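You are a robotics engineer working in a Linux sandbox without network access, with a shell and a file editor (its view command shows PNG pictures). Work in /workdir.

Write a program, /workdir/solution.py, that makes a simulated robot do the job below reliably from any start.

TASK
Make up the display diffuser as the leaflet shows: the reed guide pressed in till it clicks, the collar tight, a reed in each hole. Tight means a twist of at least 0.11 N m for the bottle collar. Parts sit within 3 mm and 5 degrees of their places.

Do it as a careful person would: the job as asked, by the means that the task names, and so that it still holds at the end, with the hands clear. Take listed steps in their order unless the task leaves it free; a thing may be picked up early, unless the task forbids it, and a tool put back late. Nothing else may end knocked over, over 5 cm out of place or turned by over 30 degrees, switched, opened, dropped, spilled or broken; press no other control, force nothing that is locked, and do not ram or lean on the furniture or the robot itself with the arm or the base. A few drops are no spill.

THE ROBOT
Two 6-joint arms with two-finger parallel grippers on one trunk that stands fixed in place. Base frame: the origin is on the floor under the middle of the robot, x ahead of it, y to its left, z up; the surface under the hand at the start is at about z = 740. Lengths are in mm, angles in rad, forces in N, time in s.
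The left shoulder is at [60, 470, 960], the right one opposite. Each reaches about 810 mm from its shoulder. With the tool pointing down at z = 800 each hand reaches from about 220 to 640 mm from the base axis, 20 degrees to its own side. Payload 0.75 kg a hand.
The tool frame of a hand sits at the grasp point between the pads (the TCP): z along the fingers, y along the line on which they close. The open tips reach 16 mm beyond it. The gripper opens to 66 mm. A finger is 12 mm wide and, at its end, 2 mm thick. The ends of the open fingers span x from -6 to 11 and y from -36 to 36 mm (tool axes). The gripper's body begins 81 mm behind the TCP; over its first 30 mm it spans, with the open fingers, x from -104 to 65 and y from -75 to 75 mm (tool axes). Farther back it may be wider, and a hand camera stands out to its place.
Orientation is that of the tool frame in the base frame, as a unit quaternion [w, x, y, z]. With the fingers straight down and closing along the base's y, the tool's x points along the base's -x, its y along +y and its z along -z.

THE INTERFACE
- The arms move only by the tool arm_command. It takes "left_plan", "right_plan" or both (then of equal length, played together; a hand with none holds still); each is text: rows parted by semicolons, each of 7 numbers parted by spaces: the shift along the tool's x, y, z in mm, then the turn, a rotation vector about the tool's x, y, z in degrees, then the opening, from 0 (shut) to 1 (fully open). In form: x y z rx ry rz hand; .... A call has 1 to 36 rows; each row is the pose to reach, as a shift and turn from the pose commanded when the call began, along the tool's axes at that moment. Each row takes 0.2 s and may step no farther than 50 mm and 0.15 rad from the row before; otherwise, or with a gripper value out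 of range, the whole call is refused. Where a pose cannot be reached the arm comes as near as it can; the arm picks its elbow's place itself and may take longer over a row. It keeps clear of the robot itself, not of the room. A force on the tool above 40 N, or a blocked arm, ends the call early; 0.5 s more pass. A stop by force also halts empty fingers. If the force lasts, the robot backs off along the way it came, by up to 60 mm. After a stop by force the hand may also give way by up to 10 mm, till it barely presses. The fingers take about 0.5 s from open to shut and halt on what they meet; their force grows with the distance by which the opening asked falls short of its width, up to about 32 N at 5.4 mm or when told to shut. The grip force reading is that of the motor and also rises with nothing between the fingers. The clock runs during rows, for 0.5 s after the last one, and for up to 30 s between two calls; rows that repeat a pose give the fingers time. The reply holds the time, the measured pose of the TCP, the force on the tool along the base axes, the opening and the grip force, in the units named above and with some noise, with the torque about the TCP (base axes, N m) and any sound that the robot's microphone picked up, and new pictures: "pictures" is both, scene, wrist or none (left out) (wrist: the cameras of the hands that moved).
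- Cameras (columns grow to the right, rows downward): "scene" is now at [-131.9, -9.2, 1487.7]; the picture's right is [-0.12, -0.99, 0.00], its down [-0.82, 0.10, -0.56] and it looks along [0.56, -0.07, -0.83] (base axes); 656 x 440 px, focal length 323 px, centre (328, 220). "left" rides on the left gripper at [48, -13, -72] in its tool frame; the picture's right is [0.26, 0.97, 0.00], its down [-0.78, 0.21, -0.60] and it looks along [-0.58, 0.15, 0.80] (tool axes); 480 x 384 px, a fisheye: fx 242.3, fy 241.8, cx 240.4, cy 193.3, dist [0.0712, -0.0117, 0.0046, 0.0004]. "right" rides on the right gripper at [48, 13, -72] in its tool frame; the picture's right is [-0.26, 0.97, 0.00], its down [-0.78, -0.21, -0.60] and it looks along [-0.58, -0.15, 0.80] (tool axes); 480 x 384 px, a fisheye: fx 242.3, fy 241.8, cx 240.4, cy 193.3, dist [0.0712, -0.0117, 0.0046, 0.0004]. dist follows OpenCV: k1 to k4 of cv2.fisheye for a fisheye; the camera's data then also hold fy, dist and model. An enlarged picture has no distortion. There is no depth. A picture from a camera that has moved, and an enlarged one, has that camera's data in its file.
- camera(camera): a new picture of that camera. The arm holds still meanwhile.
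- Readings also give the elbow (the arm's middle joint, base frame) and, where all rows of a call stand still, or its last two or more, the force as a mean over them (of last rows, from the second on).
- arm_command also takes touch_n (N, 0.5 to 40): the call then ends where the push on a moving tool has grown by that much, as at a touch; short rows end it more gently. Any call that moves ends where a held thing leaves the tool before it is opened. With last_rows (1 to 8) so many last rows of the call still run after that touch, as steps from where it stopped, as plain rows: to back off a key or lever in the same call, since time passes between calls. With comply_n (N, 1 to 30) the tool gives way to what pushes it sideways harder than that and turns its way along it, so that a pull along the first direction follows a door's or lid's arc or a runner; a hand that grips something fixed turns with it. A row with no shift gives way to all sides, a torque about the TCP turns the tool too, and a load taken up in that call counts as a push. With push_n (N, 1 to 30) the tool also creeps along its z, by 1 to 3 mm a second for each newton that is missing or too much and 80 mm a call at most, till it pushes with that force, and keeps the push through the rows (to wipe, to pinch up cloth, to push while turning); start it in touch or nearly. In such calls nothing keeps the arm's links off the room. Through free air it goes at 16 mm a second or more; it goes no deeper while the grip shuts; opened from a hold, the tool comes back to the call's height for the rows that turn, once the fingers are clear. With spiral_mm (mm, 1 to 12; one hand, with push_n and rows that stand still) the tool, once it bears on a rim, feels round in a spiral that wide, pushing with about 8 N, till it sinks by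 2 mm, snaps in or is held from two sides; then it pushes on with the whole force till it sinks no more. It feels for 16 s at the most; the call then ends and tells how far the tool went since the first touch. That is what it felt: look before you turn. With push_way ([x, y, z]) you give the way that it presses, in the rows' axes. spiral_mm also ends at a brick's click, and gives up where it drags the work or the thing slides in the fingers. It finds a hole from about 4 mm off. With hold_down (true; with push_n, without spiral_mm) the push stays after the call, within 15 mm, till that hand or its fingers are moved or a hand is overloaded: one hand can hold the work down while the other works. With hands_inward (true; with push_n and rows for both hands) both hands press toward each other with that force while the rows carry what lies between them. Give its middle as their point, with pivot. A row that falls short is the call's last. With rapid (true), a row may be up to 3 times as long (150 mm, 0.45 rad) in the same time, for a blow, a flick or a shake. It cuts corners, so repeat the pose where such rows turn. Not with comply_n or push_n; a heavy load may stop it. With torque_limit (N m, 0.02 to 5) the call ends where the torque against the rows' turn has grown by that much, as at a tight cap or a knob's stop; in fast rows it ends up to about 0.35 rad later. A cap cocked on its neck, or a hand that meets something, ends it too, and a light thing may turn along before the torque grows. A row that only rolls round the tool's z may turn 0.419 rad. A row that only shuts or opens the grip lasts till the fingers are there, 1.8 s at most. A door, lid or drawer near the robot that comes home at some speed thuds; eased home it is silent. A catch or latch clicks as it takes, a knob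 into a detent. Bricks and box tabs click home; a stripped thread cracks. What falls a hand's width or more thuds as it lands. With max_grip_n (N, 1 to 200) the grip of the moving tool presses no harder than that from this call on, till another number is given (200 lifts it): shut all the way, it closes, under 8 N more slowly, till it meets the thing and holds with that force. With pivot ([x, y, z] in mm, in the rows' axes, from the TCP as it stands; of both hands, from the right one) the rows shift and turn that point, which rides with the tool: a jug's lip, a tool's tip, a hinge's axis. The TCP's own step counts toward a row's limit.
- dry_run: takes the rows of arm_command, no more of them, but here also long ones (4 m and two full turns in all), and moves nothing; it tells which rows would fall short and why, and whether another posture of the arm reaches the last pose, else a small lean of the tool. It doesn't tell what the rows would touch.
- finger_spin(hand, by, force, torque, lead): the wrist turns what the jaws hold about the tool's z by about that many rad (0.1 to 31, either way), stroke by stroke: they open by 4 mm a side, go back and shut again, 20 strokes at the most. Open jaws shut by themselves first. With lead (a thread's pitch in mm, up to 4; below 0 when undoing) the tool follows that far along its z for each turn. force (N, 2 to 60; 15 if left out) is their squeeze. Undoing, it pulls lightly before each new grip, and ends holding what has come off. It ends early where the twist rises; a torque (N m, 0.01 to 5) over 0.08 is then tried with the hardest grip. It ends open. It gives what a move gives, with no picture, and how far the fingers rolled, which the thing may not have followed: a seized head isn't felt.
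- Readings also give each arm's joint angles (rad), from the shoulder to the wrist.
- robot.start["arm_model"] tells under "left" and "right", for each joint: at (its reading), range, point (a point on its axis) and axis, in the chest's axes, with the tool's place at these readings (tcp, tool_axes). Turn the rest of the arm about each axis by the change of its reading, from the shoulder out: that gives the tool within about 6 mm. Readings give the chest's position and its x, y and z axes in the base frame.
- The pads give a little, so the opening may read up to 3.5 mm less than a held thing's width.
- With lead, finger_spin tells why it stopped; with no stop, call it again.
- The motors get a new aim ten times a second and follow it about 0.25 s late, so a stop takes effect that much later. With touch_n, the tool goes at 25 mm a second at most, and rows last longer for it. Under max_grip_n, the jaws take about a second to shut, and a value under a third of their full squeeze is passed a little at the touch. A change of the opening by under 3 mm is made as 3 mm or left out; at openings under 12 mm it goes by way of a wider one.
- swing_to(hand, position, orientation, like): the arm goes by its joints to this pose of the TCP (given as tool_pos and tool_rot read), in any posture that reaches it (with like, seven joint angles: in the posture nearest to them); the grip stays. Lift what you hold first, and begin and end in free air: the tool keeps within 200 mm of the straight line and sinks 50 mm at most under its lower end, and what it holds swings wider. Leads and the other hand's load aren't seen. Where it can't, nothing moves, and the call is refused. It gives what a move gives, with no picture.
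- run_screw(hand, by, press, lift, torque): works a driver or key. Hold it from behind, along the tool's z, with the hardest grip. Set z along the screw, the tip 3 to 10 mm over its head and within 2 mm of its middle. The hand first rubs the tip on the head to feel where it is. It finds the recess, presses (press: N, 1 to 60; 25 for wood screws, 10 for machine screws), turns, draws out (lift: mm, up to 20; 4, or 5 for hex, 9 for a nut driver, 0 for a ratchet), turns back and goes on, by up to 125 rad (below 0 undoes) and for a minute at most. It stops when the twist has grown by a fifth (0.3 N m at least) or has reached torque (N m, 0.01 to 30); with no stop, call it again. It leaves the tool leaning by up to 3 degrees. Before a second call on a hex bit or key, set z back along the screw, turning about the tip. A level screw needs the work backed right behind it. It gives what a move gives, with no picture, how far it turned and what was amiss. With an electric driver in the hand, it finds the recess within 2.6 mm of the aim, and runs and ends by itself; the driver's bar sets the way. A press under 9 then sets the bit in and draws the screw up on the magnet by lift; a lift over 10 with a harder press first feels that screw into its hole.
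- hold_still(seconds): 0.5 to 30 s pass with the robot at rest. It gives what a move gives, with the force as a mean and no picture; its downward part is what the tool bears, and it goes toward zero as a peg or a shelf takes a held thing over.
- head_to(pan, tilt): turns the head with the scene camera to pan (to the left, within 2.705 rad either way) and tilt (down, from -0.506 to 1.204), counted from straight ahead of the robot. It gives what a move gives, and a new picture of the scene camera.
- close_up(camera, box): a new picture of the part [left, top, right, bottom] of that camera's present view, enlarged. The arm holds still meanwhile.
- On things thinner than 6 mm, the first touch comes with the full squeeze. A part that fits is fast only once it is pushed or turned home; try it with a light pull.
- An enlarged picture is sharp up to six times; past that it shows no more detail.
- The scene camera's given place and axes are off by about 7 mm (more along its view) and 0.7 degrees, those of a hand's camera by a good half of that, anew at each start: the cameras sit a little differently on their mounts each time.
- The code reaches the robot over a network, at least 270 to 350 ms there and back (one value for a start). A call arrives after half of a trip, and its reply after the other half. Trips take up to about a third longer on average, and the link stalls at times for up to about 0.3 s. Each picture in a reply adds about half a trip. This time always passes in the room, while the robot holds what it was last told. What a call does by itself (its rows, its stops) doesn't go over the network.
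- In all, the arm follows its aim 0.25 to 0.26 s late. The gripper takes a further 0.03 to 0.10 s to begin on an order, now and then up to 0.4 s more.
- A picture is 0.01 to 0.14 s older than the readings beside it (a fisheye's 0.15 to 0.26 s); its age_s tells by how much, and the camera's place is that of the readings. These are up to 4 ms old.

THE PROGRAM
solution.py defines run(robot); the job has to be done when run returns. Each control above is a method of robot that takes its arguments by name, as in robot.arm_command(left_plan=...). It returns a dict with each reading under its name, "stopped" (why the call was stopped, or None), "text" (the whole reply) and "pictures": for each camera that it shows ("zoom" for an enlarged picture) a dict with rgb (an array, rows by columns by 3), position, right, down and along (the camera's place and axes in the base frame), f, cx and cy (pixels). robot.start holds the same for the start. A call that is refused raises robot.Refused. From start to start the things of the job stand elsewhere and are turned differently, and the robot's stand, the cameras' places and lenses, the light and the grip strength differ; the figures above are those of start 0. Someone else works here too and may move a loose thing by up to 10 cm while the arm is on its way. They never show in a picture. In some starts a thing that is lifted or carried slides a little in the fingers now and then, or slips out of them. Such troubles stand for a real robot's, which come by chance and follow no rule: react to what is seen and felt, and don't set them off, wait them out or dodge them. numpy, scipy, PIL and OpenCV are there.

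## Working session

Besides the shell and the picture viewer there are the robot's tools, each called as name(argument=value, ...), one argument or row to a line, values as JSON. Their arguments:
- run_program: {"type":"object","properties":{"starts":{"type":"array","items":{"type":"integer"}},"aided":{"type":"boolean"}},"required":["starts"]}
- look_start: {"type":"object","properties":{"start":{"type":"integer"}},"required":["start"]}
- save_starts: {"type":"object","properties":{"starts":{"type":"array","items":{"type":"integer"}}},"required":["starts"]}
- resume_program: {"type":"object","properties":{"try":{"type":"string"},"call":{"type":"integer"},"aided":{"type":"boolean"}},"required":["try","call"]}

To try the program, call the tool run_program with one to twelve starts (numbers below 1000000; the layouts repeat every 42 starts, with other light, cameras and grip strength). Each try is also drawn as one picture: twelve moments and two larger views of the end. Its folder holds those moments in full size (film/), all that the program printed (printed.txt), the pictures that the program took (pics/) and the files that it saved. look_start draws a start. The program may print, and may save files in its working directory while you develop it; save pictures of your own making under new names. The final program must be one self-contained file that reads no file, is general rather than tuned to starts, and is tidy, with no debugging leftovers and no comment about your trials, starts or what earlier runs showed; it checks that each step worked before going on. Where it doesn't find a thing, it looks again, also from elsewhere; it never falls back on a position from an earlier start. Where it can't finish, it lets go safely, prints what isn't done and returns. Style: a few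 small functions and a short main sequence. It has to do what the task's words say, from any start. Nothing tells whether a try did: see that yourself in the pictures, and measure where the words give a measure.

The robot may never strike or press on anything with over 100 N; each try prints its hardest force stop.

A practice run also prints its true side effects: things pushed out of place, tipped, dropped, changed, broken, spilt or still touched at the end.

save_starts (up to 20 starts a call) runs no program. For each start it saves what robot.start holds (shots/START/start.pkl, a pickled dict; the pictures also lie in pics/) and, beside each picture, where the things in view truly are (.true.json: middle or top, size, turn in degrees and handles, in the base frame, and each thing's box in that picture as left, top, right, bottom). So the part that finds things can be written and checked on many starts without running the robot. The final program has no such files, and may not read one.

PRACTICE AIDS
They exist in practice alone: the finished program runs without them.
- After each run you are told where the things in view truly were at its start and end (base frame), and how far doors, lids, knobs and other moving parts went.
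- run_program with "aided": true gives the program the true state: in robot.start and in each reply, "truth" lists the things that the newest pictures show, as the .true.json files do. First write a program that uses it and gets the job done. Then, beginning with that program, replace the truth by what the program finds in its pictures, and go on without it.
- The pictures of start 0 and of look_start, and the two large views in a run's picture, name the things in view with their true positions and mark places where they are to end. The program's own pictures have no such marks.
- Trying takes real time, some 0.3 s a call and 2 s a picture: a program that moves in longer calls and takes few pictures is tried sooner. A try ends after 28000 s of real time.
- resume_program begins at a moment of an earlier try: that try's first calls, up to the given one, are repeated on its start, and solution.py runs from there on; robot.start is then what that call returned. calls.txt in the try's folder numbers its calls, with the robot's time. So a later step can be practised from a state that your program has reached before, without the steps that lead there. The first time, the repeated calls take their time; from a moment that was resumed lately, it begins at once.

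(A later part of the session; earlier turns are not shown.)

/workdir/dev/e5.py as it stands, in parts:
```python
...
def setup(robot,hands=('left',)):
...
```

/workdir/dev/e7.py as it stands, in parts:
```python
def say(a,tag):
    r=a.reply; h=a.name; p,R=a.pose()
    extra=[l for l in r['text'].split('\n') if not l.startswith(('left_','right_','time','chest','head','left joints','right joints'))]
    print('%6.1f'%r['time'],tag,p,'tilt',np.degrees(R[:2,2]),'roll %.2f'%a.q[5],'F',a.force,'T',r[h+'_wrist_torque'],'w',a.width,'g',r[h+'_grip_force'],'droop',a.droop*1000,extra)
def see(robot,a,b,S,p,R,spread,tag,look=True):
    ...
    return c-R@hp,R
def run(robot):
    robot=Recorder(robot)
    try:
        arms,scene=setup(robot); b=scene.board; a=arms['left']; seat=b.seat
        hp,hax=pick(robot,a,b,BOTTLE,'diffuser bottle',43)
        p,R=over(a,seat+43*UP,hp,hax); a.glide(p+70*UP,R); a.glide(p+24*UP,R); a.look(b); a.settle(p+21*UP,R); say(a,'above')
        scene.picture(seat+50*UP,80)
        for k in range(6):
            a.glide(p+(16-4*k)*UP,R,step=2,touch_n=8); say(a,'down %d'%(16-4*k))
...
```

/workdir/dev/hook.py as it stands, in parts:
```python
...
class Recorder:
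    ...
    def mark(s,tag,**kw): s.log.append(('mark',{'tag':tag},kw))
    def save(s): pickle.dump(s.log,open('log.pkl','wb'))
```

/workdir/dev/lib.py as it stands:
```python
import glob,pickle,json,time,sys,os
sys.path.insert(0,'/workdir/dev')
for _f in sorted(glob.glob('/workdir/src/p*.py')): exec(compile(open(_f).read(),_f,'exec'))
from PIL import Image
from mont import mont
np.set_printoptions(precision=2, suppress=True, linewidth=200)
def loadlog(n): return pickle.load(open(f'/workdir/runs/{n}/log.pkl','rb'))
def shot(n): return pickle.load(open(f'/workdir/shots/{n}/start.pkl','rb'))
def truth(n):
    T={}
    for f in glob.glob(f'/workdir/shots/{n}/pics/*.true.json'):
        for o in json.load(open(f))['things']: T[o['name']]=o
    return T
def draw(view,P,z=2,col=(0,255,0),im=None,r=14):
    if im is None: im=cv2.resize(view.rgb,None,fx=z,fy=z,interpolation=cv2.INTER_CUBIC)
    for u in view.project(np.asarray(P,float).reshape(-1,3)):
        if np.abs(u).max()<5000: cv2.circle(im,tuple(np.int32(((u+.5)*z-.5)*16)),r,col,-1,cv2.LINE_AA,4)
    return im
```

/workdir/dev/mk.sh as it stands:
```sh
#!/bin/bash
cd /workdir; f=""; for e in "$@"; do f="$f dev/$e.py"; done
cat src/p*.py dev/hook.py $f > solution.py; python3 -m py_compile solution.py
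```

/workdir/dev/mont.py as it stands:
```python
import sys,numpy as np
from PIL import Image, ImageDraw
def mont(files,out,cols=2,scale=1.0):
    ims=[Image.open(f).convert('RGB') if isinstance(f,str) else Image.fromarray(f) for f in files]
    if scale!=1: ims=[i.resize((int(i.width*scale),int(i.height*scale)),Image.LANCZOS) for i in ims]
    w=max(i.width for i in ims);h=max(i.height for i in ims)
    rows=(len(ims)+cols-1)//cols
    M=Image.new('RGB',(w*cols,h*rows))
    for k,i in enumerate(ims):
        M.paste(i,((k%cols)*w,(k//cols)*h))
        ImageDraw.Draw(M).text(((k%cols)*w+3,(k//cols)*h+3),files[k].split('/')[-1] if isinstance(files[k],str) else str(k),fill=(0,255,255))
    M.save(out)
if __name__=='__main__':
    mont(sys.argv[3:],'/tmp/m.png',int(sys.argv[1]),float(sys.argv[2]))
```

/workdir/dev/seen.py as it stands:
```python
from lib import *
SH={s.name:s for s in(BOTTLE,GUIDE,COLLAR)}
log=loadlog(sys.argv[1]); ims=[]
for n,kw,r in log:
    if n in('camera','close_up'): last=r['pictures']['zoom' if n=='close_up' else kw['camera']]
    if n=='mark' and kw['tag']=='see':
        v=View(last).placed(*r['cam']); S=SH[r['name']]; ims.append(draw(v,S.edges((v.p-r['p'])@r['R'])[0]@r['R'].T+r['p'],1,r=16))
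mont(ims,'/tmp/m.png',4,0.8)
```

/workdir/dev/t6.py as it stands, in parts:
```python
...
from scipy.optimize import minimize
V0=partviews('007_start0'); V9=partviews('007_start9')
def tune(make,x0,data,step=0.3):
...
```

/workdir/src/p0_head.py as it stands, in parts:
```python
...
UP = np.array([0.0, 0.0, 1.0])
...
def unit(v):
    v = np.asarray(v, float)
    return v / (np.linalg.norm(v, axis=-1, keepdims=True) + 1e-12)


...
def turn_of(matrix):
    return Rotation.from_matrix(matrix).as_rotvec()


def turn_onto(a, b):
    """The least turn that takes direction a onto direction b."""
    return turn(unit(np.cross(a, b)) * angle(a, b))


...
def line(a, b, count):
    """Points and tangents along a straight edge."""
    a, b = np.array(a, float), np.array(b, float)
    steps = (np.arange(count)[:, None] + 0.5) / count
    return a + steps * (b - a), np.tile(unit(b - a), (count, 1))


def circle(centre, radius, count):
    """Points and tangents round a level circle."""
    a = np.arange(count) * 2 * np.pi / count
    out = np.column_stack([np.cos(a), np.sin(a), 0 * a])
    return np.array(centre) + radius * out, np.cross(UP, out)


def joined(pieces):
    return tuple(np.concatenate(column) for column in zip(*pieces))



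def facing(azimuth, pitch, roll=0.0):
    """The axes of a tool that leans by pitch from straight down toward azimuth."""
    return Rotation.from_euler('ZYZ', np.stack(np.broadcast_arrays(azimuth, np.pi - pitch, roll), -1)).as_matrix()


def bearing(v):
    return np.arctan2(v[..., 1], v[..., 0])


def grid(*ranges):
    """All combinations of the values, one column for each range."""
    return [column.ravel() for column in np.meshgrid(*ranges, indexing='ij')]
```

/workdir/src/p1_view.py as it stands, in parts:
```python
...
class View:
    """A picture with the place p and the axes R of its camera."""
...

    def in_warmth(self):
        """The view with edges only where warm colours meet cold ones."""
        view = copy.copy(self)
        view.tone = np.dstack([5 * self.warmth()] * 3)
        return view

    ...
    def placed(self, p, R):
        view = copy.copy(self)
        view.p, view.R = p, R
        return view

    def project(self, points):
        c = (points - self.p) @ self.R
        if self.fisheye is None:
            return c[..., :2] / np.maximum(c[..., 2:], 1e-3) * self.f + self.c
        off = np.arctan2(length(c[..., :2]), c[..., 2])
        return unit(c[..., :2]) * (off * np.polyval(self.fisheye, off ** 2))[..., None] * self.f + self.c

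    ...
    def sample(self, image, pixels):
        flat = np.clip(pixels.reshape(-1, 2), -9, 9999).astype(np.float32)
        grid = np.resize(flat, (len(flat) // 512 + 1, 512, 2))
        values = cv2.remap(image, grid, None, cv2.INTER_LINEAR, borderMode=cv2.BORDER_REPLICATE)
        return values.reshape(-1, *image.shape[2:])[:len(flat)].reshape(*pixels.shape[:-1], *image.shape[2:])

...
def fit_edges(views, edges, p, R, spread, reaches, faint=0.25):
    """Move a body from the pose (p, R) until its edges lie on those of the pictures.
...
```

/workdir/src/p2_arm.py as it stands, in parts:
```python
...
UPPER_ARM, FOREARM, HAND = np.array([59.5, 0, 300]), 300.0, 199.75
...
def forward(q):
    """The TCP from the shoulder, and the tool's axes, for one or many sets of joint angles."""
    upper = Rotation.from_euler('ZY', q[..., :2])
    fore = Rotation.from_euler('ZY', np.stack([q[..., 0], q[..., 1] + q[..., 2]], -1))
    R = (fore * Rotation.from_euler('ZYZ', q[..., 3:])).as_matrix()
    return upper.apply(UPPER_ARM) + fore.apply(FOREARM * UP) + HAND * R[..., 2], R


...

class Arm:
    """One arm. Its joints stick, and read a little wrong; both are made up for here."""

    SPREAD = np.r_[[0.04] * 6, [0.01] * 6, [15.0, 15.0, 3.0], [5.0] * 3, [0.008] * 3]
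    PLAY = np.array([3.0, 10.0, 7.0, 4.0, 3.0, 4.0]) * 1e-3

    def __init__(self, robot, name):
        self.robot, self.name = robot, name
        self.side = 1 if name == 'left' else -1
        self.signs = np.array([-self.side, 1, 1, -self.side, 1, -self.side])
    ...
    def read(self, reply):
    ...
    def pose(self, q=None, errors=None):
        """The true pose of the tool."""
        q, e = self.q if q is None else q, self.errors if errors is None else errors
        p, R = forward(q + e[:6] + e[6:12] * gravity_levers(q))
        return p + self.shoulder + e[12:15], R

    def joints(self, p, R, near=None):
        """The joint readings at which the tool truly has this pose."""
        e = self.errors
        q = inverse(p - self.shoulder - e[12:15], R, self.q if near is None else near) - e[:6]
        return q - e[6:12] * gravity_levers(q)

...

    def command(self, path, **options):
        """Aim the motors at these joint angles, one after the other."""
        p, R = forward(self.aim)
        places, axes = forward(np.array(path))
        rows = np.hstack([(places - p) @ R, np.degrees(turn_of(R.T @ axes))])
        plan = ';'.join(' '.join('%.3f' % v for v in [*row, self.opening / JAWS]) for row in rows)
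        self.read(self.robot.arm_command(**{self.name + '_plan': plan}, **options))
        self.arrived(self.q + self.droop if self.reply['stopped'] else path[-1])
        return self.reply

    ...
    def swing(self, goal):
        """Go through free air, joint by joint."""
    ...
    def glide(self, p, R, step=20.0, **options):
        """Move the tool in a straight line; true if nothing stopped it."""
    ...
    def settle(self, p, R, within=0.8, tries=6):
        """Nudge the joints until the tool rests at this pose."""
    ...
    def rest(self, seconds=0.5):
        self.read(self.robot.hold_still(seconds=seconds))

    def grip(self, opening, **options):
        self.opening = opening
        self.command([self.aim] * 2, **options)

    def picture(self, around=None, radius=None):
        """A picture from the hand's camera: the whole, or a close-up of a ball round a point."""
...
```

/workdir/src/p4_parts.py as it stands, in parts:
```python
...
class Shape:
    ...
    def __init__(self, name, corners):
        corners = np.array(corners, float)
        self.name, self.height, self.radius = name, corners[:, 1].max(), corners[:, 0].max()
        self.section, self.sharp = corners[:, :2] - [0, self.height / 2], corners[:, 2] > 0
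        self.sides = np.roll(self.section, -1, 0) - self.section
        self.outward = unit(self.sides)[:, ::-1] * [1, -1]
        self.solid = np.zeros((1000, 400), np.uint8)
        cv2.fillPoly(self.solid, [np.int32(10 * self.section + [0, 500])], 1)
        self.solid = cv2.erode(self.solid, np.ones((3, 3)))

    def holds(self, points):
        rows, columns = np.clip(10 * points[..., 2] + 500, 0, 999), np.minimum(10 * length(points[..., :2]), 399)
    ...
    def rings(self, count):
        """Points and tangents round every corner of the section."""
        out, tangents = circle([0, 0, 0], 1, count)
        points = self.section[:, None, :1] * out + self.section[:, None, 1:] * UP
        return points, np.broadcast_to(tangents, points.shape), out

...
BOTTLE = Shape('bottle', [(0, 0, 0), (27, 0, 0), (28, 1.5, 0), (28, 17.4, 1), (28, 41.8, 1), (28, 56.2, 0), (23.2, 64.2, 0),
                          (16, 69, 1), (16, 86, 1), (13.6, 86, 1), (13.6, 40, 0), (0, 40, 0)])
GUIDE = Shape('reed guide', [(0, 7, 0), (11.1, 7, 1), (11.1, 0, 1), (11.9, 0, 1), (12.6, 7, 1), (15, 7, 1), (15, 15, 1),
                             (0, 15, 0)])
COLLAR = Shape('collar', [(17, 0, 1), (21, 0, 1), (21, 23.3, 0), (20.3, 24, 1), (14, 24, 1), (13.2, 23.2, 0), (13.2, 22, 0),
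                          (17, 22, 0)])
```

```bash
cd /workdir; head -c 6000 runs/009_start0/printed.txt | cut -c1-330; cd dev; python3 seen.py 009_start0
```

```text
board [6. 0.]
93
[ 0.99  0.17 -0.58 -3.48 -0.85  1.14 -0.   -0.11 -0.08 -0.2   0.02  0.  ] [-7.18  4.68 -0.49 -6.3   2.04  1.65] [-0.08  0.45  0.04]
see before bottle [419.98 200.43 792.79] [-0.03  0.33] 0.79
  83.9 at [419.94 200.74 835.56] tilt [0.   0.11] roll -0.02 F [ 1.6 -1.6  0.7] T [0.06, 0.01, -0.06] w 66.0 g 0.2 droop [ -0.65 -16.16  -5.47  -4.4   -2.43   1.61] []
  86.7 shut [418.51 200.29 835.51] tilt [-0.42 -0.05] roll -0.02 F [ 0.4  0.4 -0.5] T [-0.09, -0.06, -0.03] w 31.0 g 32.1 droop [ -0.65 -16.16  -5.47  -4.4   -2.43   1.61] []
  91.0 lifted [418.97 200.54 910.96] tilt [-0.09 -0.04] roll -0.01 F [ 0.6 -0.7 -3.5] T [-0.07, -0.06, 0.02] w 31.0 g 31.7 droop [ -0.65 -25.27 -12.78   2.56  -1.86  -8.11] []
see held bottle [421.29 202.09 869.61] [-0.78 -0.65] 0.71
hand [-1.32  1.21 42.71] -> [-0.99  0.13 42.74] [ 0.28 -0.7 ]
 114.7 above [390.19  70.79 864.13] tilt [-0.64 -0.27] roll -0.01 F [ 1.8 -1.5  0. ] T [-0.03, -0.02, -0.08] w 31.0 g 32.2 droop [  1.68 -24.11  -9.3   -2.2   -1.66  -1.83] []
 116.9 down 16 [390.25  70.61 859.51] tilt [-0.58 -0.36] roll -0.01 F [ 0.1 -0.6  1.1] T [0.05, 0.08, -0.01] w 31.0 g 31.9 droop [  1.68 -21.8   -8.47  -2.2   -1.99  -0.3 ] []
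 118.4 down 12 [389.62  71.25 853.71] tilt [-0.79 -0.27] roll -0.01 F [0.  0.1 0.8] T [0.0, -0.01, 0.09] w 31.0 g 31.6 droop [  1.68 -20.41  -8.47  -2.2   -1.99  -0.3 ] []
 119.8 down 8 [389.63  71.23 853.67] tilt [-0.79 -0.25] roll -0.01 F [-3.2  2.9  6.1] T [0.22, 0.05, 0.09] w 31.0 g 31.6 droop [  1.68 -14.37  -8.47  -2.2  -11.15  -0.3 ] []
 121.5 down 4 [392.31  68.65 853.27] tilt [-0.04 -1.  ] roll -0.01 F [-2.2  1.9 10.7] T [0.31, -0.02, 0.02] w 31.0 g 32.4 droop [  1.68  -3.75  -2.72  -2.2  -11.15  -0.3 ] []
 123.7 down 0 [394.22  65.64 852.65] tilt [ 0.71 -1.86] roll -0.01 F [ 0.2 -0.4 -0.1] T [-0.07, -0.12, -0.01] w 31.0 g 32.0 droop [  1.68  -3.75  -2.72  -2.2  -11.15  -0.3 ] ["stopped in row 6 (left hand): the force on the tool changed by as much as was asked; the commanded pose now lies on the row's line, as far along as the to
 125.3 down -4 [392.42  66.78 852.61] tilt [-0.07 -1.13] roll -0.01 F [-4.4  5.8 -1.4] T [-0.08, -0.05, 0.02] w 31.0 g 32.3 droop [  1.68  -3.75  -2.72  -2.2  -11.15  -0.3 ] ["stopped in row 3 (left hand): the force on the tool changed by as much as was asked; the commanded pose now lies on the row's line, as far along as the to
{'name': 'diffuser bottle', 'centre': [392.0, 69.0, 810.0], 'size': [56.0, 56.0, 86.0], 'yaw': -103.0, 'tilt': 6, 'foot_top_z': [763.0, 857.0]} {'name': 'teak plinth', 'centre': [389.0, 71.0, 761.0], 'size': [120.0, 90.0, 24.0], 'yaw': -90.0, 'tilt': 0, 'foot_top_z': [749.0, 773.0]}
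 130.3 free [390.66  69.42 892.71] tilt [-1.14  0.4 ] roll -0.00 F [ 1.1 -1.1 -3.4] T [-0.06, -0.06, -0.08] w 66.0 g 0.0 droop [  1.68 -28.76  11.5   -2.2  -29.26  -1.46] []
see seated bottle [389.77  69.83 803.44] [-5.3  -0.61] 0.37
{'name': 'diffuser bottle', 'centre': [396.0, 67.0, 803.0], 'size': [56.0, 56.0, 86.0], 'yaw': -102.0, 'tilt': 14, 'foot_top_z': [753.0, 854.0]}
see before reed guide [355.14 200.05 757.18] [-0.1   0.11] 0.95
 167.8 at [355.55 199.97 773.22] tilt [ 0.01 -0.02] roll -0.02 F [ 2.1 -2.6 -1.9] T [-0.03, -0.02, 0.06] w 66.0 g 0.1 droop [  1.68 -16.08 -10.02  -1.51   0.99  -0.8 ] []
 171.1 shut [354.14 200.19 773.6 ] tilt [-0.39  0.06] roll -0.01 F [ 1.  -1.5  0.1] T [-0.08, -0.06, 0.05] w 28.8 g 32.1 droop [  1.68 -16.08 -10.02  -1.51   0.02  -0.8 ] []
 175.9 lifted [354.89 199.37 911.67] tilt [-0.16 -0.21] roll -0.01 F [-0.1 -0.5 -2. ] T [-0.01, -0.07, 0.02] w 28.8 g 32.0 droop [  1.68 -19.69 -10.02  -0.31   0.02  -0.8 ] []
see held reed guide [355.95 199.04 896.53] [-0.03  0.42] 0.78
hand [-0.92  0.64 16.41] -> [-0.36 -0.54 16.63] [0.17 0.03]
 188.1 above [386.67  70.01 874.5 ] tilt [-0.11  0.22] roll -0.02 F [ 3.6 -2.2  0.7] T [0.07, 0.07, -0.07] w 28.8 g 31.9 droop [ -4.6  -17.74   3.11  -0.31 -11.88  -2.67] []
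 190.9 down 8 [386.31  70.24 872.  ] tilt [ 0.14 -0.11] roll -0.02 F [ 2.4 -1.7  7.2] T [0.08, 0.04, 0.02] w 28.8 g 32.1 droop [ -4.6  -17.74   3.11  -0.31  -9.75  -2.67] []
 192.4 down 5 [386.31  70.16 872.09] tilt [ 0.21 -0.07] roll -0.02 F [-1.4  2.2  8.1] T [0.11, 0.04, 0.04] w 28.8 g 31.8 droop [-4.6  -9.06  3.11 -0.31 -9.75  1.69] []
 194.3 down 2 [386.51  70.23 871.28] tilt [ 0.4  -0.11] roll -0.02 F [-4.5  5.2 15.9] T [0.15, 0.02, 0.08] w 28.8 g 32.0 droop [-4.6   3.88  3.11 -0.7  -9.78  4.35] []
 196.5 down -1 [384.57  70.6  858.97] tilt [-0.24  0.62] roll -0.02 F [-2.8  2.6 12.3] T [0.18, 0.09, 0.04] w 28.5 g 32.0 droop [-4.6   3.88  3.11 -1.11 -9.78  4.35] []
 197.7 down -4 [383.82  70.04 858.55] tilt [-0.36  0.35] roll -0.01 F [-2.   1.2 12.8] T [0.22, 0.1, 0.1] w 28.5 g 32.0 droop [ -3.16   3.88   3.11  -1.11 -12.43   4.35] []
{'name': 'reed guide', 'centre': [386.0, 68.0, 846.0], 'size': [30.0, 29.0, 15.0], 'yaw': -55.0, 'tilt': 65, 'foot_top_z': [827.0, 864.0]}
see set reed guide [383.12  70.78 850.84] [ 6.65 -4.62] 0.13
 213.6 touch [387.09  67.19 866.79] tilt [ 0.55 -0.42] roll -0.02 F [ 1.2 -0.9  1.7] T [0.06, 0.03, 0.02] w 0.0 g 25.0 droop [  4.   -16.22 -12.78  -0.26   1.17   2.15] []
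 216.2 push 8 [387.77  67.57 855.97] tilt [ 0.71 -0.63] roll -0.02 F [-2.2  1.   7.6] T [0.12, 0.05, 0.03] w 0.0 g 24.4 droop [  4.   -16.22 -18.68  -0.26  35.42   2.15] []
 218.7 push 14 [388.23  66.6  854.91] tilt [ 0.92 -1.03] roll -0.02 F [-3.8  1.9 13.1] T [0.07, 0.03, 0.06] w 0.0 g 25.4 droop [  4.   -16.22 -23.39  -0.26  47.35   2.15] []
 221.1 push 20 [389.66  64.49 849.28] tilt [ 1.32 -1.55] roll -0.02 F [-3.8  3.7 18.1] T [-0.01, -0.05, 0.03] w 0.0 g 24.8 droop [  4.   -16.22 -28.43  -0.26  71.87   2.15] []
 223.6 push 26 [390.9   57.98 848.05] tilt [ 2.1  -2.99] roll -0.02 F [-6.6  3.6 25.5] T [0.05, 0.12, -0.04] w 0.0 g 25.1 droop [  5.54 -16.37 -28.73   0.8  102.99   2.15] []
see pressed reed guide [387.9   66.98 842.6 ] [0.42 5.51] 0.12
{'name': 'reed guide', 'centre': [324.0, 61.0, 763.0], 'size': [30.0, 29
```

```bash
cd /workdir/runs/009_start0/pics; ls | tr '\n' ' '; python3 ../../../dev/mont.py 3 1.0 $(ls 1[0-3]*_zoom.png 1[0-3]*left.png)
```

```text
000_left.json 000_left.png 000_right.json 000_right.png 000_scene.json 000_scene.png 003_scene.json 003_scene.png 004_zoom.json 004_zoom.png 005_zoom.json 005_zoom.png 006_zoom.json 006_zoom.png 010_left.json 010_left.png 013_left.json 013_left.png 017_left.json 017_left.png 021_left.json 021_left.png 025_left.json 025_left.png 029_left.json 029_left.png 033_left.json 033_left.png 037_left.json 037_left.png 044_left.json 044_left.png 045_zoom.json 045_zoom.png 082_left.json 082_left.png 083_zoom.json 083_zoom.png 088_left.json 088_left.png 104_zoom.json 104_zoom.png 112_zoom.json 112_zoom.png 118_left.json 118_left.png 119_zoom.json 119_zoom.png 125_left.json 125_left.png 126_zoom.json 126_zoom.png 157_left.json 157_left.png 158_zoom.json 158_zoom.png 163_left.json 163_left.png 167_zoom.json 167_zoom.png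 168_zoom.json 168_zoom.png 175_zoom.json 175_zoom.png 180_left.json 180_left.png 181_zoom.json 181_zoom.png 182_zoom.json 182_zoom.png 198_left.json 198_left.png 199_zoom.json 199_zoom.png 200_zoom.json 200_zoom.png 206_left.json 206_left.png 207_zoom.json 207_zoom.png 232_left.json 232_left.png 233_zoom.json 233_zoom.png 237_left.json 237_left.png 251_zoom.json 251_zoom.png 252_zoom.json 252_zoom.png 260_zoom.json 260_zoom.png 262_zoom.json 262_zoom.png 264_zoom.json 264_zoom.png 267_zoom.json 267_zoom.png 269_zoom.json 269_zoom.png 271_zoom.json 271_zoom.png 
```

View /tmp/m.png

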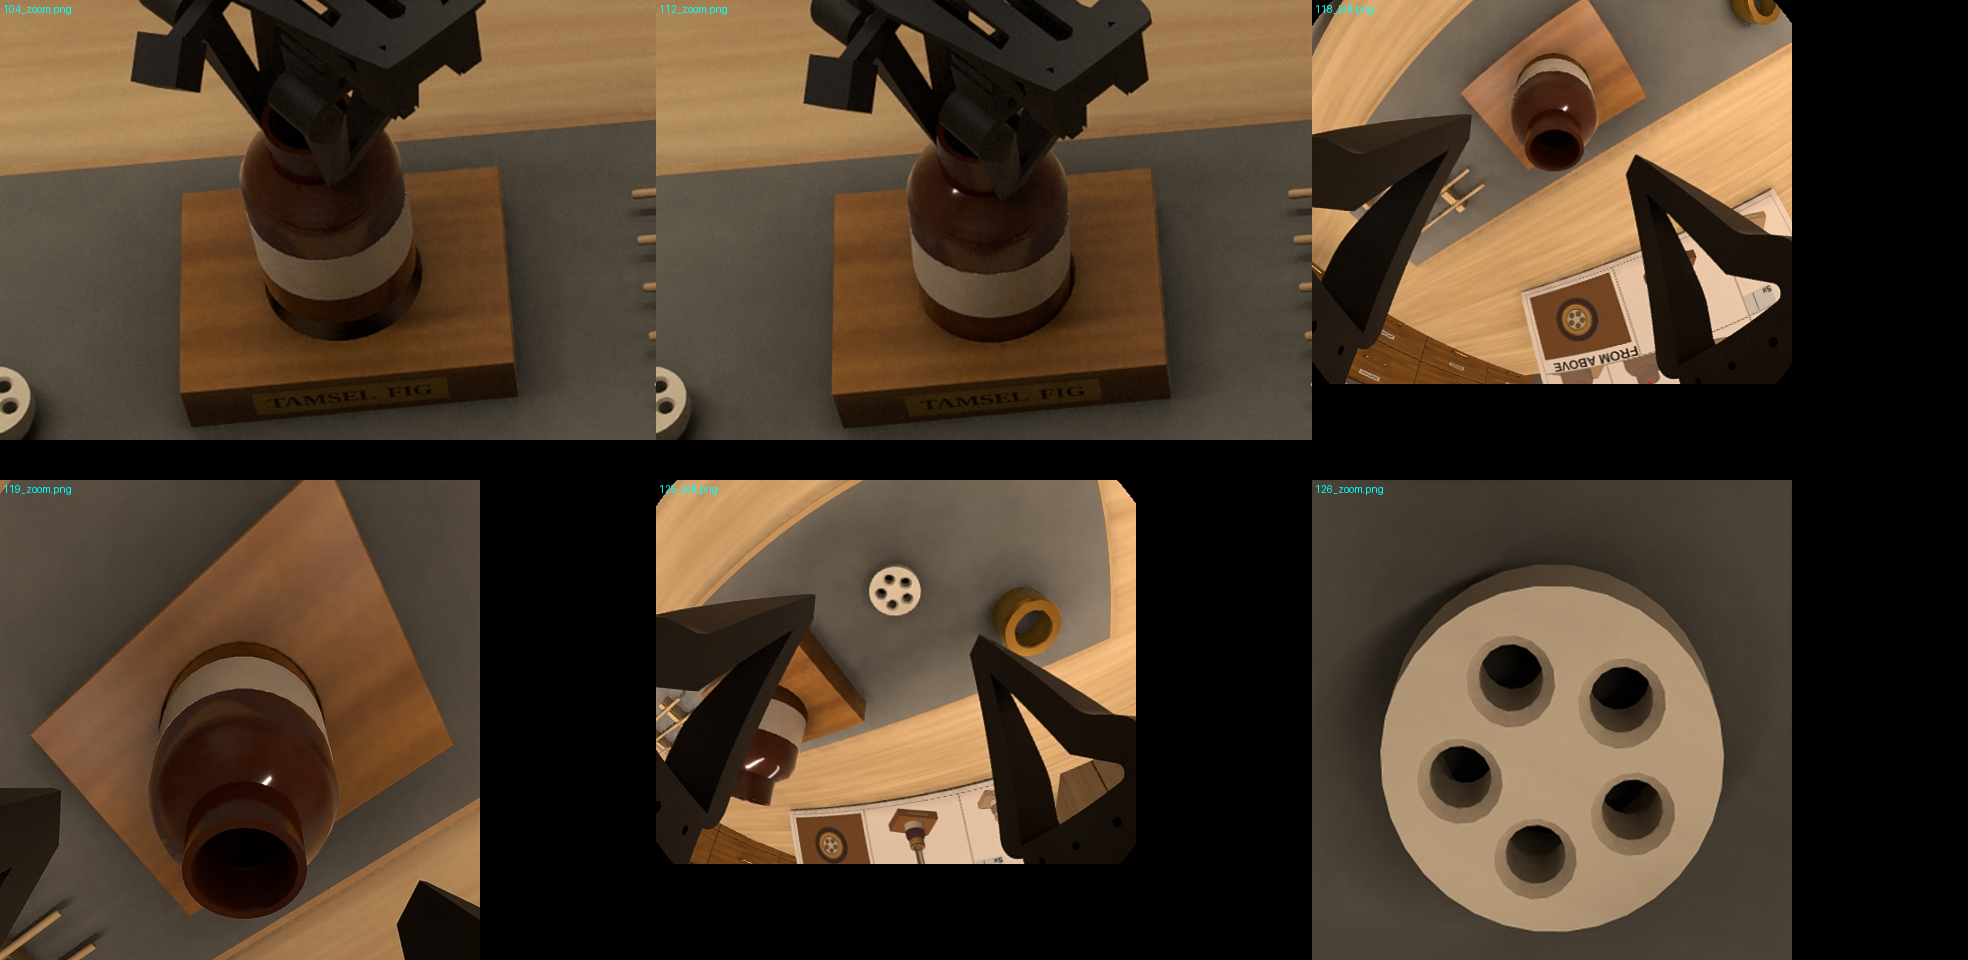

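```bash
cd /workdir/dev; cat > t7.py <<'EOF'
from lib import *
def jac(q):
    P,R=forward(q+np.vstack([np.zeros(6),1e-5*np.eye(6)]))
    return np.hstack([(P[1:]-P[0])/1000,turn_of(R[1:]@R[0].T)]).T/1e-5
log=loadlog('006_start0'); D=[]
for n,kw,r in log:
    if n=='arm_command': last=r
    if n=='mark':
        tau=jac(r['q']).T@np.r_[last['right_contact_force'],last['right_wrist_torque']]
        D.append(np.r_[r['aim']-r['q'],tau,r['q']])
D=np.array(D); 
for part in (D[:len(D)//2],D[len(D)//2:]):
  for j in range(6):
    x,y=part[:,j],part[:,6+j]; k,c=np.polyfit(x,y,1); print(j,'K %.1f zero at %.1f mrad  corr %.2f  range %.1f..%.1f'%(k,c/k*-1000,np.corrcoef(x,y)[0,1],*(1000*np.percentile(x,[3,97]))),'res %.2f'%np.std(y-k*x-c))
EOF
python3 t7.py
```

```text
0 K -26.7 zero at 0.1 mrad  corr -0.33  range -6.3..6.4 res 0.27
1 K 4.7 zero at -54.7 mrad  corr 0.08  range -39.7..-5.6 res 0.59
2 K -128.4 zero at -8.4 mrad  corr -0.72  range -21.9..3.6 res 0.85
3 K -12.6 zero at 0.5 mrad  corr -0.27  range -4.3..5.6 res 0.11
4 K 30.7 zero at -0.0 mrad  corr 0.14  range -8.4..5.8 res 0.86
5 K -5.6 zero at -0.9 mrad  corr -0.55  range -7.0..7.5 res 0.03
0 K -30.0 zero at -0.4 mrad  corr -0.34  range -6.9..6.6 res 0.34
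1 K -100.5 zero at -15.2 mrad  corr -0.88  range -32.1..-5.7 res 0.37
2 K -68.7 zero at -7.2 mrad  corr -0.68  range -18.4..-1.4 res 0.34
3 K -3.1 zero at 1.0 mrad  corr -0.20  range -10.5..12.2 res 0.09
4 K 3.4 zero at -38.7 mrad  corr 0.06  range -11.9..1.6 res 0.23
5 K -1.4 zero at 0.3 mrad  corr -0.19  range -9.5..9.3 res 0.04
```

```bash
cd /workdir/dev; cat >> t7.py <<'EOF'
A=[];Y=[];k=0
for n,kw,r in log:
    if n=='arm_command': last=r
    if n=='mark':
        M=np.linalg.inv(jac(r['q']).T); e=r['aim']-r['q']; o=np.zeros((6,12)); h=int(k>=len(D)//2); o[:,6*h:6*h+6]=M
        A.append(np.hstack([-M*e,o])); Y.append(np.r_[last['right_contact_force'],last['right_wrist_torque']]); k+=1
A=np.array(A);Y=np.array(Y)
for name,w in (('force',np.r_[1,1,1,.01,.01,.01]),('both',np.r_[1,1,1,10,10,10]),('torque',np.r_[.01,.01,.01,10,10,10])):
    x=np.linalg.lstsq((A*w[:,None]).reshape(-1,18),(Y*w).ravel(),rcond=None)[0]; print(name,x[:6],x[6:],(Y-A@x).std(0),Y.std(0))
EOF
python3 t7.py | tail -3
```

```text
force [ 22.62  58.8   49.71 -12.81 -59.38  11.73] [ 5.79 -3.59 -2.89 -4.19 -2.45 -5.79 -1.56 -1.08 -0.63  2.98  0.15  2.61] [1.19 1.46 0.89 1.01 3.   3.67] [2.26 2.8  1.12 0.06 0.05 0.03]
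both [ 4.46 13.08 13.8  -0.99 -8.5   1.94] [ 0.01 -0.12 -0.08  0.01 -0.03 -0.   -0.01  0.08  0.02 -0.    0.16  0.  ] [1.87 2.32 1.   0.12 0.1  0.03] [2.26 2.8  1.12 0.06 0.05 0.03]
torque [-0.07 -0.8   2.62 -0.67  1.23  1.89] [ 0.67 -2.4  -0.89  0.25  0.42 -0.   -0.28 -1.53 -0.42  0.06 -0.46  0.  ] [2.27 2.93 1.62 0.06 0.05 0.03] [2.26 2.8  1.12 0.06 0.05 0.03]
```

```bash
cd /workdir/dev; cat > t8.py <<'EOF'
from lib import *
log=loadlog('007_start9'); H=[]
for n,kw,r in log:
    if n in('camera','close_up'): last=r['pictures']['zoom' if n=='close_up' else kw['camera']]
    if n=='mark' and kw['tag']=='hand': H.append((View(last).placed(*r['cam']),r['pose'],r['width']))
def ortho(v,pose,ax,s=3.0):
    p,R=pose; a,z=np.meshgrid(np.arange(-130,110,1/s),np.arange(-230,30,1/s),indexing='ij'); P=np.zeros(a.shape+(3,)); P[...,ax]=a; P[...,2]=z
    im=v.sample(v.rgb,v.project(P@R.T+p)); im=np.uint8(255*(im/255.)**0.6)
    for g in range(-120,110,20): cv2.line(im,(0,int((g+130)*s)),(im.shape[1],int((g+130)*s)),(0,200,0) if g else (255,0,0),1); cv2.putText(im,str(g),(2,int((g+130)*s)),0,.45,(255,255,0))
    for g in range(-220,30,20): cv2.line(im,(int((g+230)*s),0),(int((g+230)*s),im.shape[0]),(0,200,0) if g else (255,0,0),1); cv2.putText(im,str(g),(int((g+230)*s),12),0,.45,(255,255,0))
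    return im
for v,(p,R),w in H: print((v.p-p)@R,w)
mont([ortho(*H[2][:2],1),ortho(*H[3][:2],1),ortho(*H[6][:2],0),ortho(*H[7][:2],0)],'/tmp/m.png',2)
EOF
python3 t8.py
```

```text
[-501.62 -518.07 -250.34] 65.9
[-500.72 -520.71 -250.42] 0.0
[-723.04   -8.81 -244.42] 65.9
[-723.71  -10.63 -241.16] 0.0
[-524.88  498.05 -245.8 ] 65.9
[-523.41  500.05 -243.32] 0.0
[  15.6   723.82 -246.73] 65.9
[  12.97  723.98 -246.17] 0.0
```

View /tmp/m.png

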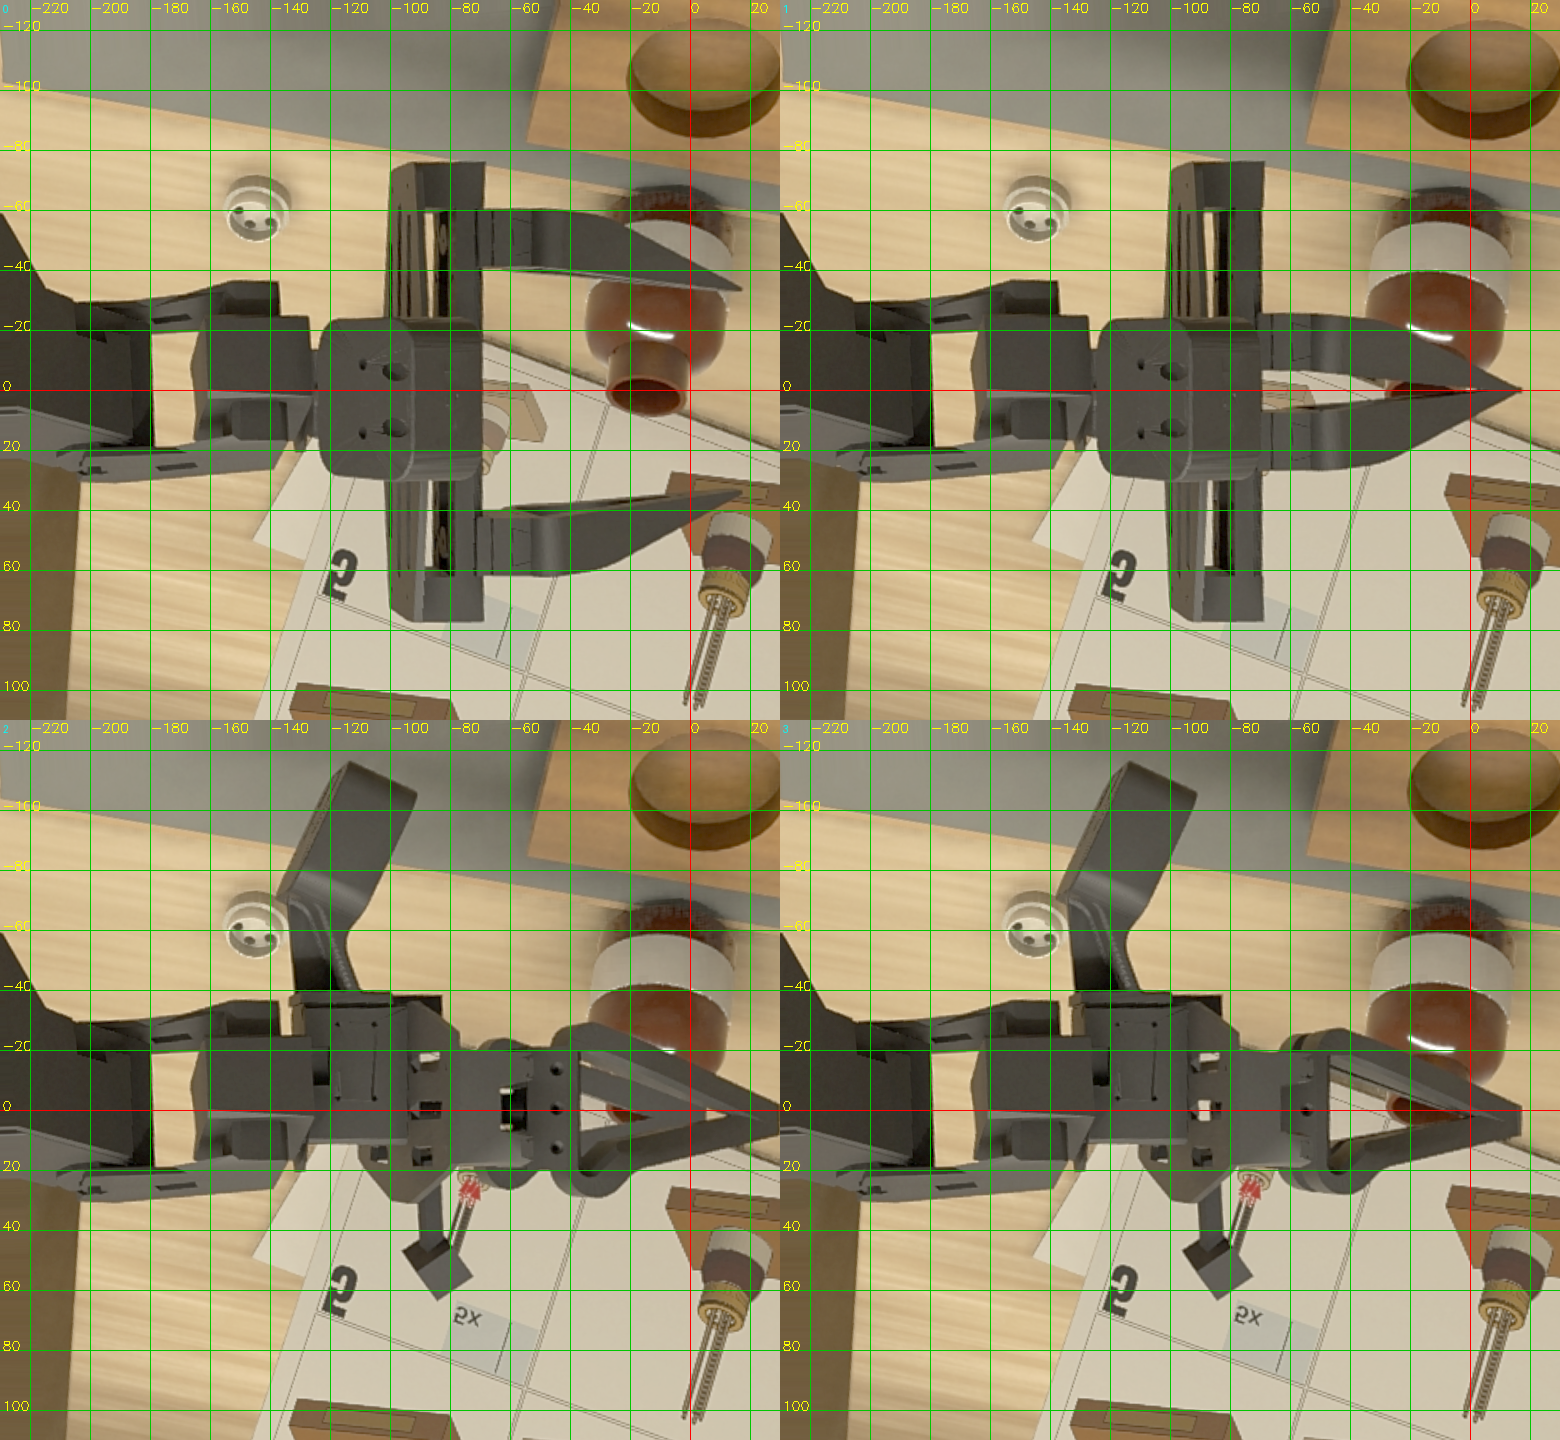

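```bash
cd /workdir; python3 - <<'EOF'
s=open('/workdir/src/p0_head.py').read()
s+='''

def box(xs, ys, zs):
    return np.column_stack(grid(xs, ys, zs)).astype(float)


class Body:
    """A thing of some shape at the place p with the axes R."""

    def __init__(self, shape, p, R=np.eye(3)):
        self.shape, self.p, self.R = shape, np.array(p, float), R

    @property
    def axis(self):
        return self.R[:, 2]

    def at(self, points):
        return self.p + np.asarray(points) @ self.R.T

    def hull(self):
        return self.at(self.shape.corners)
'''
open('/workdir/src/p0_head.py','w').write(s)

s=open('/workdir/src/p1_view.py').read()
s=s.replace('''    def in_warmth(self):''','''    def without(self, solids):
        """The view with the outlines of these convex solids left out."""
        view = copy.copy(self)
        view.hidden = self.hidden.copy()
        for points in solids:
            points = points[(points - self.p) @ self.R[:, 2] > 8]
            if len(points):
                outline = cv2.convexHull(np.int32(np.clip(self.project(points), -9999, 9999)))
                cv2.fillConvexPoly(view.hidden, outline, 1)
                cv2.polylines(view.hidden, [outline], True, 1, 7)
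        return view

    def in_warmth(self):''')
open('/workdir/src/p1_view.py','w').write(s)

s=open('/workdir/src/p2_arm.py').read()
s=s.replace('''class Arm:
''','''def hand_solids(opening):
    """The hand as convex solids in the tool's frame, the two fingers first."""
    slices = [(16.5, -2, 8, 0, 2), (-30, -19, 22, 4, 22), (-50, -27, 28, 6, 27), (-72, -21, 21, 6, 27)]
    finger = np.vstack([box((back, front), (inner, outer), z) for z, back, front, inner, outer in slices])
    finger[:, 1] += opening / 2
    bracket = np.vstack([box(x, (-27, 27), z) for x, z in ((-40, -135), (-40, -110), (-104, -90), (-117, -113), (-70, -139))])
    return [finger, finger * [1, -1, 1], bracket, box((-21, 28), (-77, 77), (-101, -71)),
            box((20, 64), (-25, 25), (-97, -72)), box((-40, 37), (-37, 37), (-235, -100))]


class Arm:
''')
s=s.replace('''    def command(self, path, **options):''','''    def solids(self):
        p, R = self.pose()
        elbow, wrist = np.array(self.reply[self.name + '_elbow']), p - HAND * R[:, 2]
        joint = box((-40, 40), (-40, 40), (-40, 40))
        return [p + solid @ R.T for solid in hand_solids(self.width)] + [np.vstack([elbow + joint, wrist + joint])]

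    def command(self, path, **options):''')
open('/workdir/src/p2_arm.py','w').write(s)

s=open('/workdir/src/p4_parts.py').read()
s=s.replace('''        self.solid = cv2.erode(self.solid, np.ones((3, 3)))
''','''        self.solid = cv2.erode(self.solid, np.ones((3, 3)))
        self.corners = self.rings(16)[0].reshape(-1, 3)
''')
s+='''

class Plinth:
    """The block with the round recess; its frame lies in the middle of the recess's floor."""

    name, radius = 'plinth', 75.0
    corners = box((-45, 45), (-60, 60), (-7, 17))

    @staticmethod
    def edges(eye):
        top = np.array([(-45, -60, 17), (45, -60, 17), (45, 60, 17), (-45, 60, 17)])
        pieces = [circle(17 * UP, 28.9, 48)]
        for a, b in zip(np.roll(top, 1, 0), top):
            pieces.append(line(a, b, 24))
            if np.cross(b - a, UP) @ unit(eye - a) > 0.15:
                pieces += [line(a - 24 * UP, b - 24 * UP, 16), line(a, a - 24 * UP, 5), line(b, b - 24 * UP, 5)]
        return joined(pieces)
'''
open('/workdir/src/p4_parts.py','w').write(s)
EOF
cat > dev/e8.py <<'EOF'
def fitb(robot,views,body,spread,reaches,tag=''):
    f=fit_edges(views,body.shape.edges,body.p,body.R,spread,reaches)
    robot.mark('fit',views=[(v.index,v.p,v.R,np.packbits(v.hidden)) for v in views],name=body.shape.name,p=f.p,R=f.R,tag2=tag)
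    return Body(body.shape,f.p,f.R),f.support
def snap(robot,cam,c,r):
    v=cam.picture(c,r); v.index=len(robot.log)-1; return v
def gap(robot,a,scene,held,target,rad=75,others=()):
    """held part's pose with both views anchored on the target"""
    a.rest(); p,R=a.pose(); part=Body(held.shape,p+R@held.p,R@held.R); views=[]; sh=[]
    for cam in (scene,a):
        v=snap(robot,cam,(part.p+target.p)/2,rad).without(a.solids())
        t,s=fitb(robot,[v.without([part.hull(),*others])],target,[2,2,1,.002,.002,.01],(8,5,3,2,2),'anchor'); sh.append(t.p-target.p)
        views.append(v.placed(v.p-sh[-1],v.R))
    part2,s=fitb(robot,views,Body(part.shape,part.p-sh[1],part.R),[2,2,2,.03,.03,.03],(8,5,3,2,2),'held')
    print('  gap: anchors',*sh,'part',part2.p-target.p,np.degrees(part2.axis[:2]),'%.2f'%s)
    return Body(part.shape,(part2.p+sh[1]-p)@R,R.T@part2.R),Body(target.shape,target.p+sh[1],target.R)
def grab(robot,a,b,S,name,dz,roll=0):
    while True:
        c=np.array(robot.truth[name]['centre']); R=facing(bearing(c-a.shoulder),0,roll); off=dz*UP-2.5*R[:,0]; top=c[2]+S.height/2+16+25
        a.swing(a.joints(np.r_[c[:2],950],R)); a.glide(np.r_[c[:2],top],R); a.rest()
        part,s=fitb(robot,[snap(robot,a,c,1.25*np.hypot(S.radius,S.height/2)).without(a.solids()[:2])],Body(S,c),[3,3,1,.01,.01,.01],(16,10,6,3,2,2),'before'); g=part.p+off
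        a.settle(np.r_[g[:2],top-20],R); a.glide(g,R,step=8); a.settle(g,R,1.2); say(a,'at')
        a.grip(0); a.rest(); say(a,'shut'); p,R1=a.pose(); held=Body(S,(part.p-p)@R1,R1.T@part.R); held.p[1]=0
        a.glide(np.r_[g[:2],g[2]+40],R) and a.glide(np.r_[g[:2],910],R); a.rest(); say(a,'lifted')
        if a.width>10: return held
        a.grip(66); a.glide(np.r_[g[:2],950],R); robot.camera(camera='scene')
def pose_for(a,held,point,local,roll=0):
    R=facing(bearing(point-a.shoulder),0,roll); R=turn_onto(R@held.axis,UP)@R
    return point-R@held.at(local),R
def shove(a,p,R,step=2,**kw):
    d=a.droop.copy(); a.glide(p,R,step=step,**kw); a.droop=d; a.rest()
def T(robot,*names): return [(robot.truth[n]['centre'],robot.truth[n]['yaw'],robot.truth[n]['tilt']) for n in names]
def run(robot):
    robot=Recorder(robot); rng=np.random.default_rng(1)
    try:
        arms,scene=setup(robot); b=scene.board; a=arms['left']; plinth=Body(Plinth,b.seat)
        held=grab(robot,a,b,BOTTLE,'diffuser bottle',-3)
        p,R=pose_for(a,held,plinth.p+40*UP,-43*UP); a.glide(p,R)
        for k,off in enumerate([(0,0),(0,0),(0,0),(1,0),(0,1),(-1,0),(0,-1),(1.5,1.5),(-1.5,1.5),(3,0),(0,-3)]):
            for it in range(2):
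                p,R=pose_for(a,held,plinth.p+[*off,20],-43*UP); a.settle(p,R,0.6)
                held,plinth=gap(robot,a,scene,held,plinth)
            p,R=pose_for(a,held,plinth.p+[*off,20],-43*UP); a.settle(p,R,0.6); aim=a.aim.copy(); d=a.droop.copy()
            for z in (10,14,19):
                shove(a,p-z*UP,R); pp,RR=a.pose(); print(off,z,'bottom',pp+RR@held.at(-43*UP)-plinth.p,a.force)
                if pp[2]>p[2]-z+2.5: break
            gap(robot,a,scene,held,plinth); print(T(robot,'diffuser bottle','teak plinth'))
            a.command([aim]); a.droop=d; a.rest()
            if a.width<10: break
    finally: robot.save()
EOF
sed -i 's/^def run(robot):/def run7(robot):/' dev/e7.py; sed -i "s/,'droop',a.droop\*1000,extra)/,[e[:110] for e in extra])/" dev/e7.py; dev/mk.sh e5 e7 e8
cat > dev/seen.py <<'EOF'
from lib import *
SH={s.name:s for s in(BOTTLE,GUIDE,COLLAR,Plinth)}
log=loadlog(sys.argv[1]); ims=[]; sel=eval('np.s_[%s]'%sys.argv[2]) if len(sys.argv)>2 else np.s_[:]; k=0
fits=[r for n,kw,r in log if n=='mark' and kw['tag']=='fit']; print(len(fits))
for r in np.array(fits)[sel]:
    for i,p,R,hid in r['views']:
        v=View(list(log[i][2]['pictures'].values())[0]).placed(p,R); S=SH[r['name']]
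        im=draw(v,S.edges((v.p-r['p'])@r['R'])[0]@r['R'].T+r['p'],1,r=16); im[np.unpackbits(hid)[:im.size//3].reshape(im.shape[:2])>0,2]=110
        cv2.putText(im,r['tag2'],(30,20),0,.6,(255,255,0)); ims.append(im)
mont(ims,'/tmp/m.png',4,0.75)
EOF
```

```text
(no output)
```

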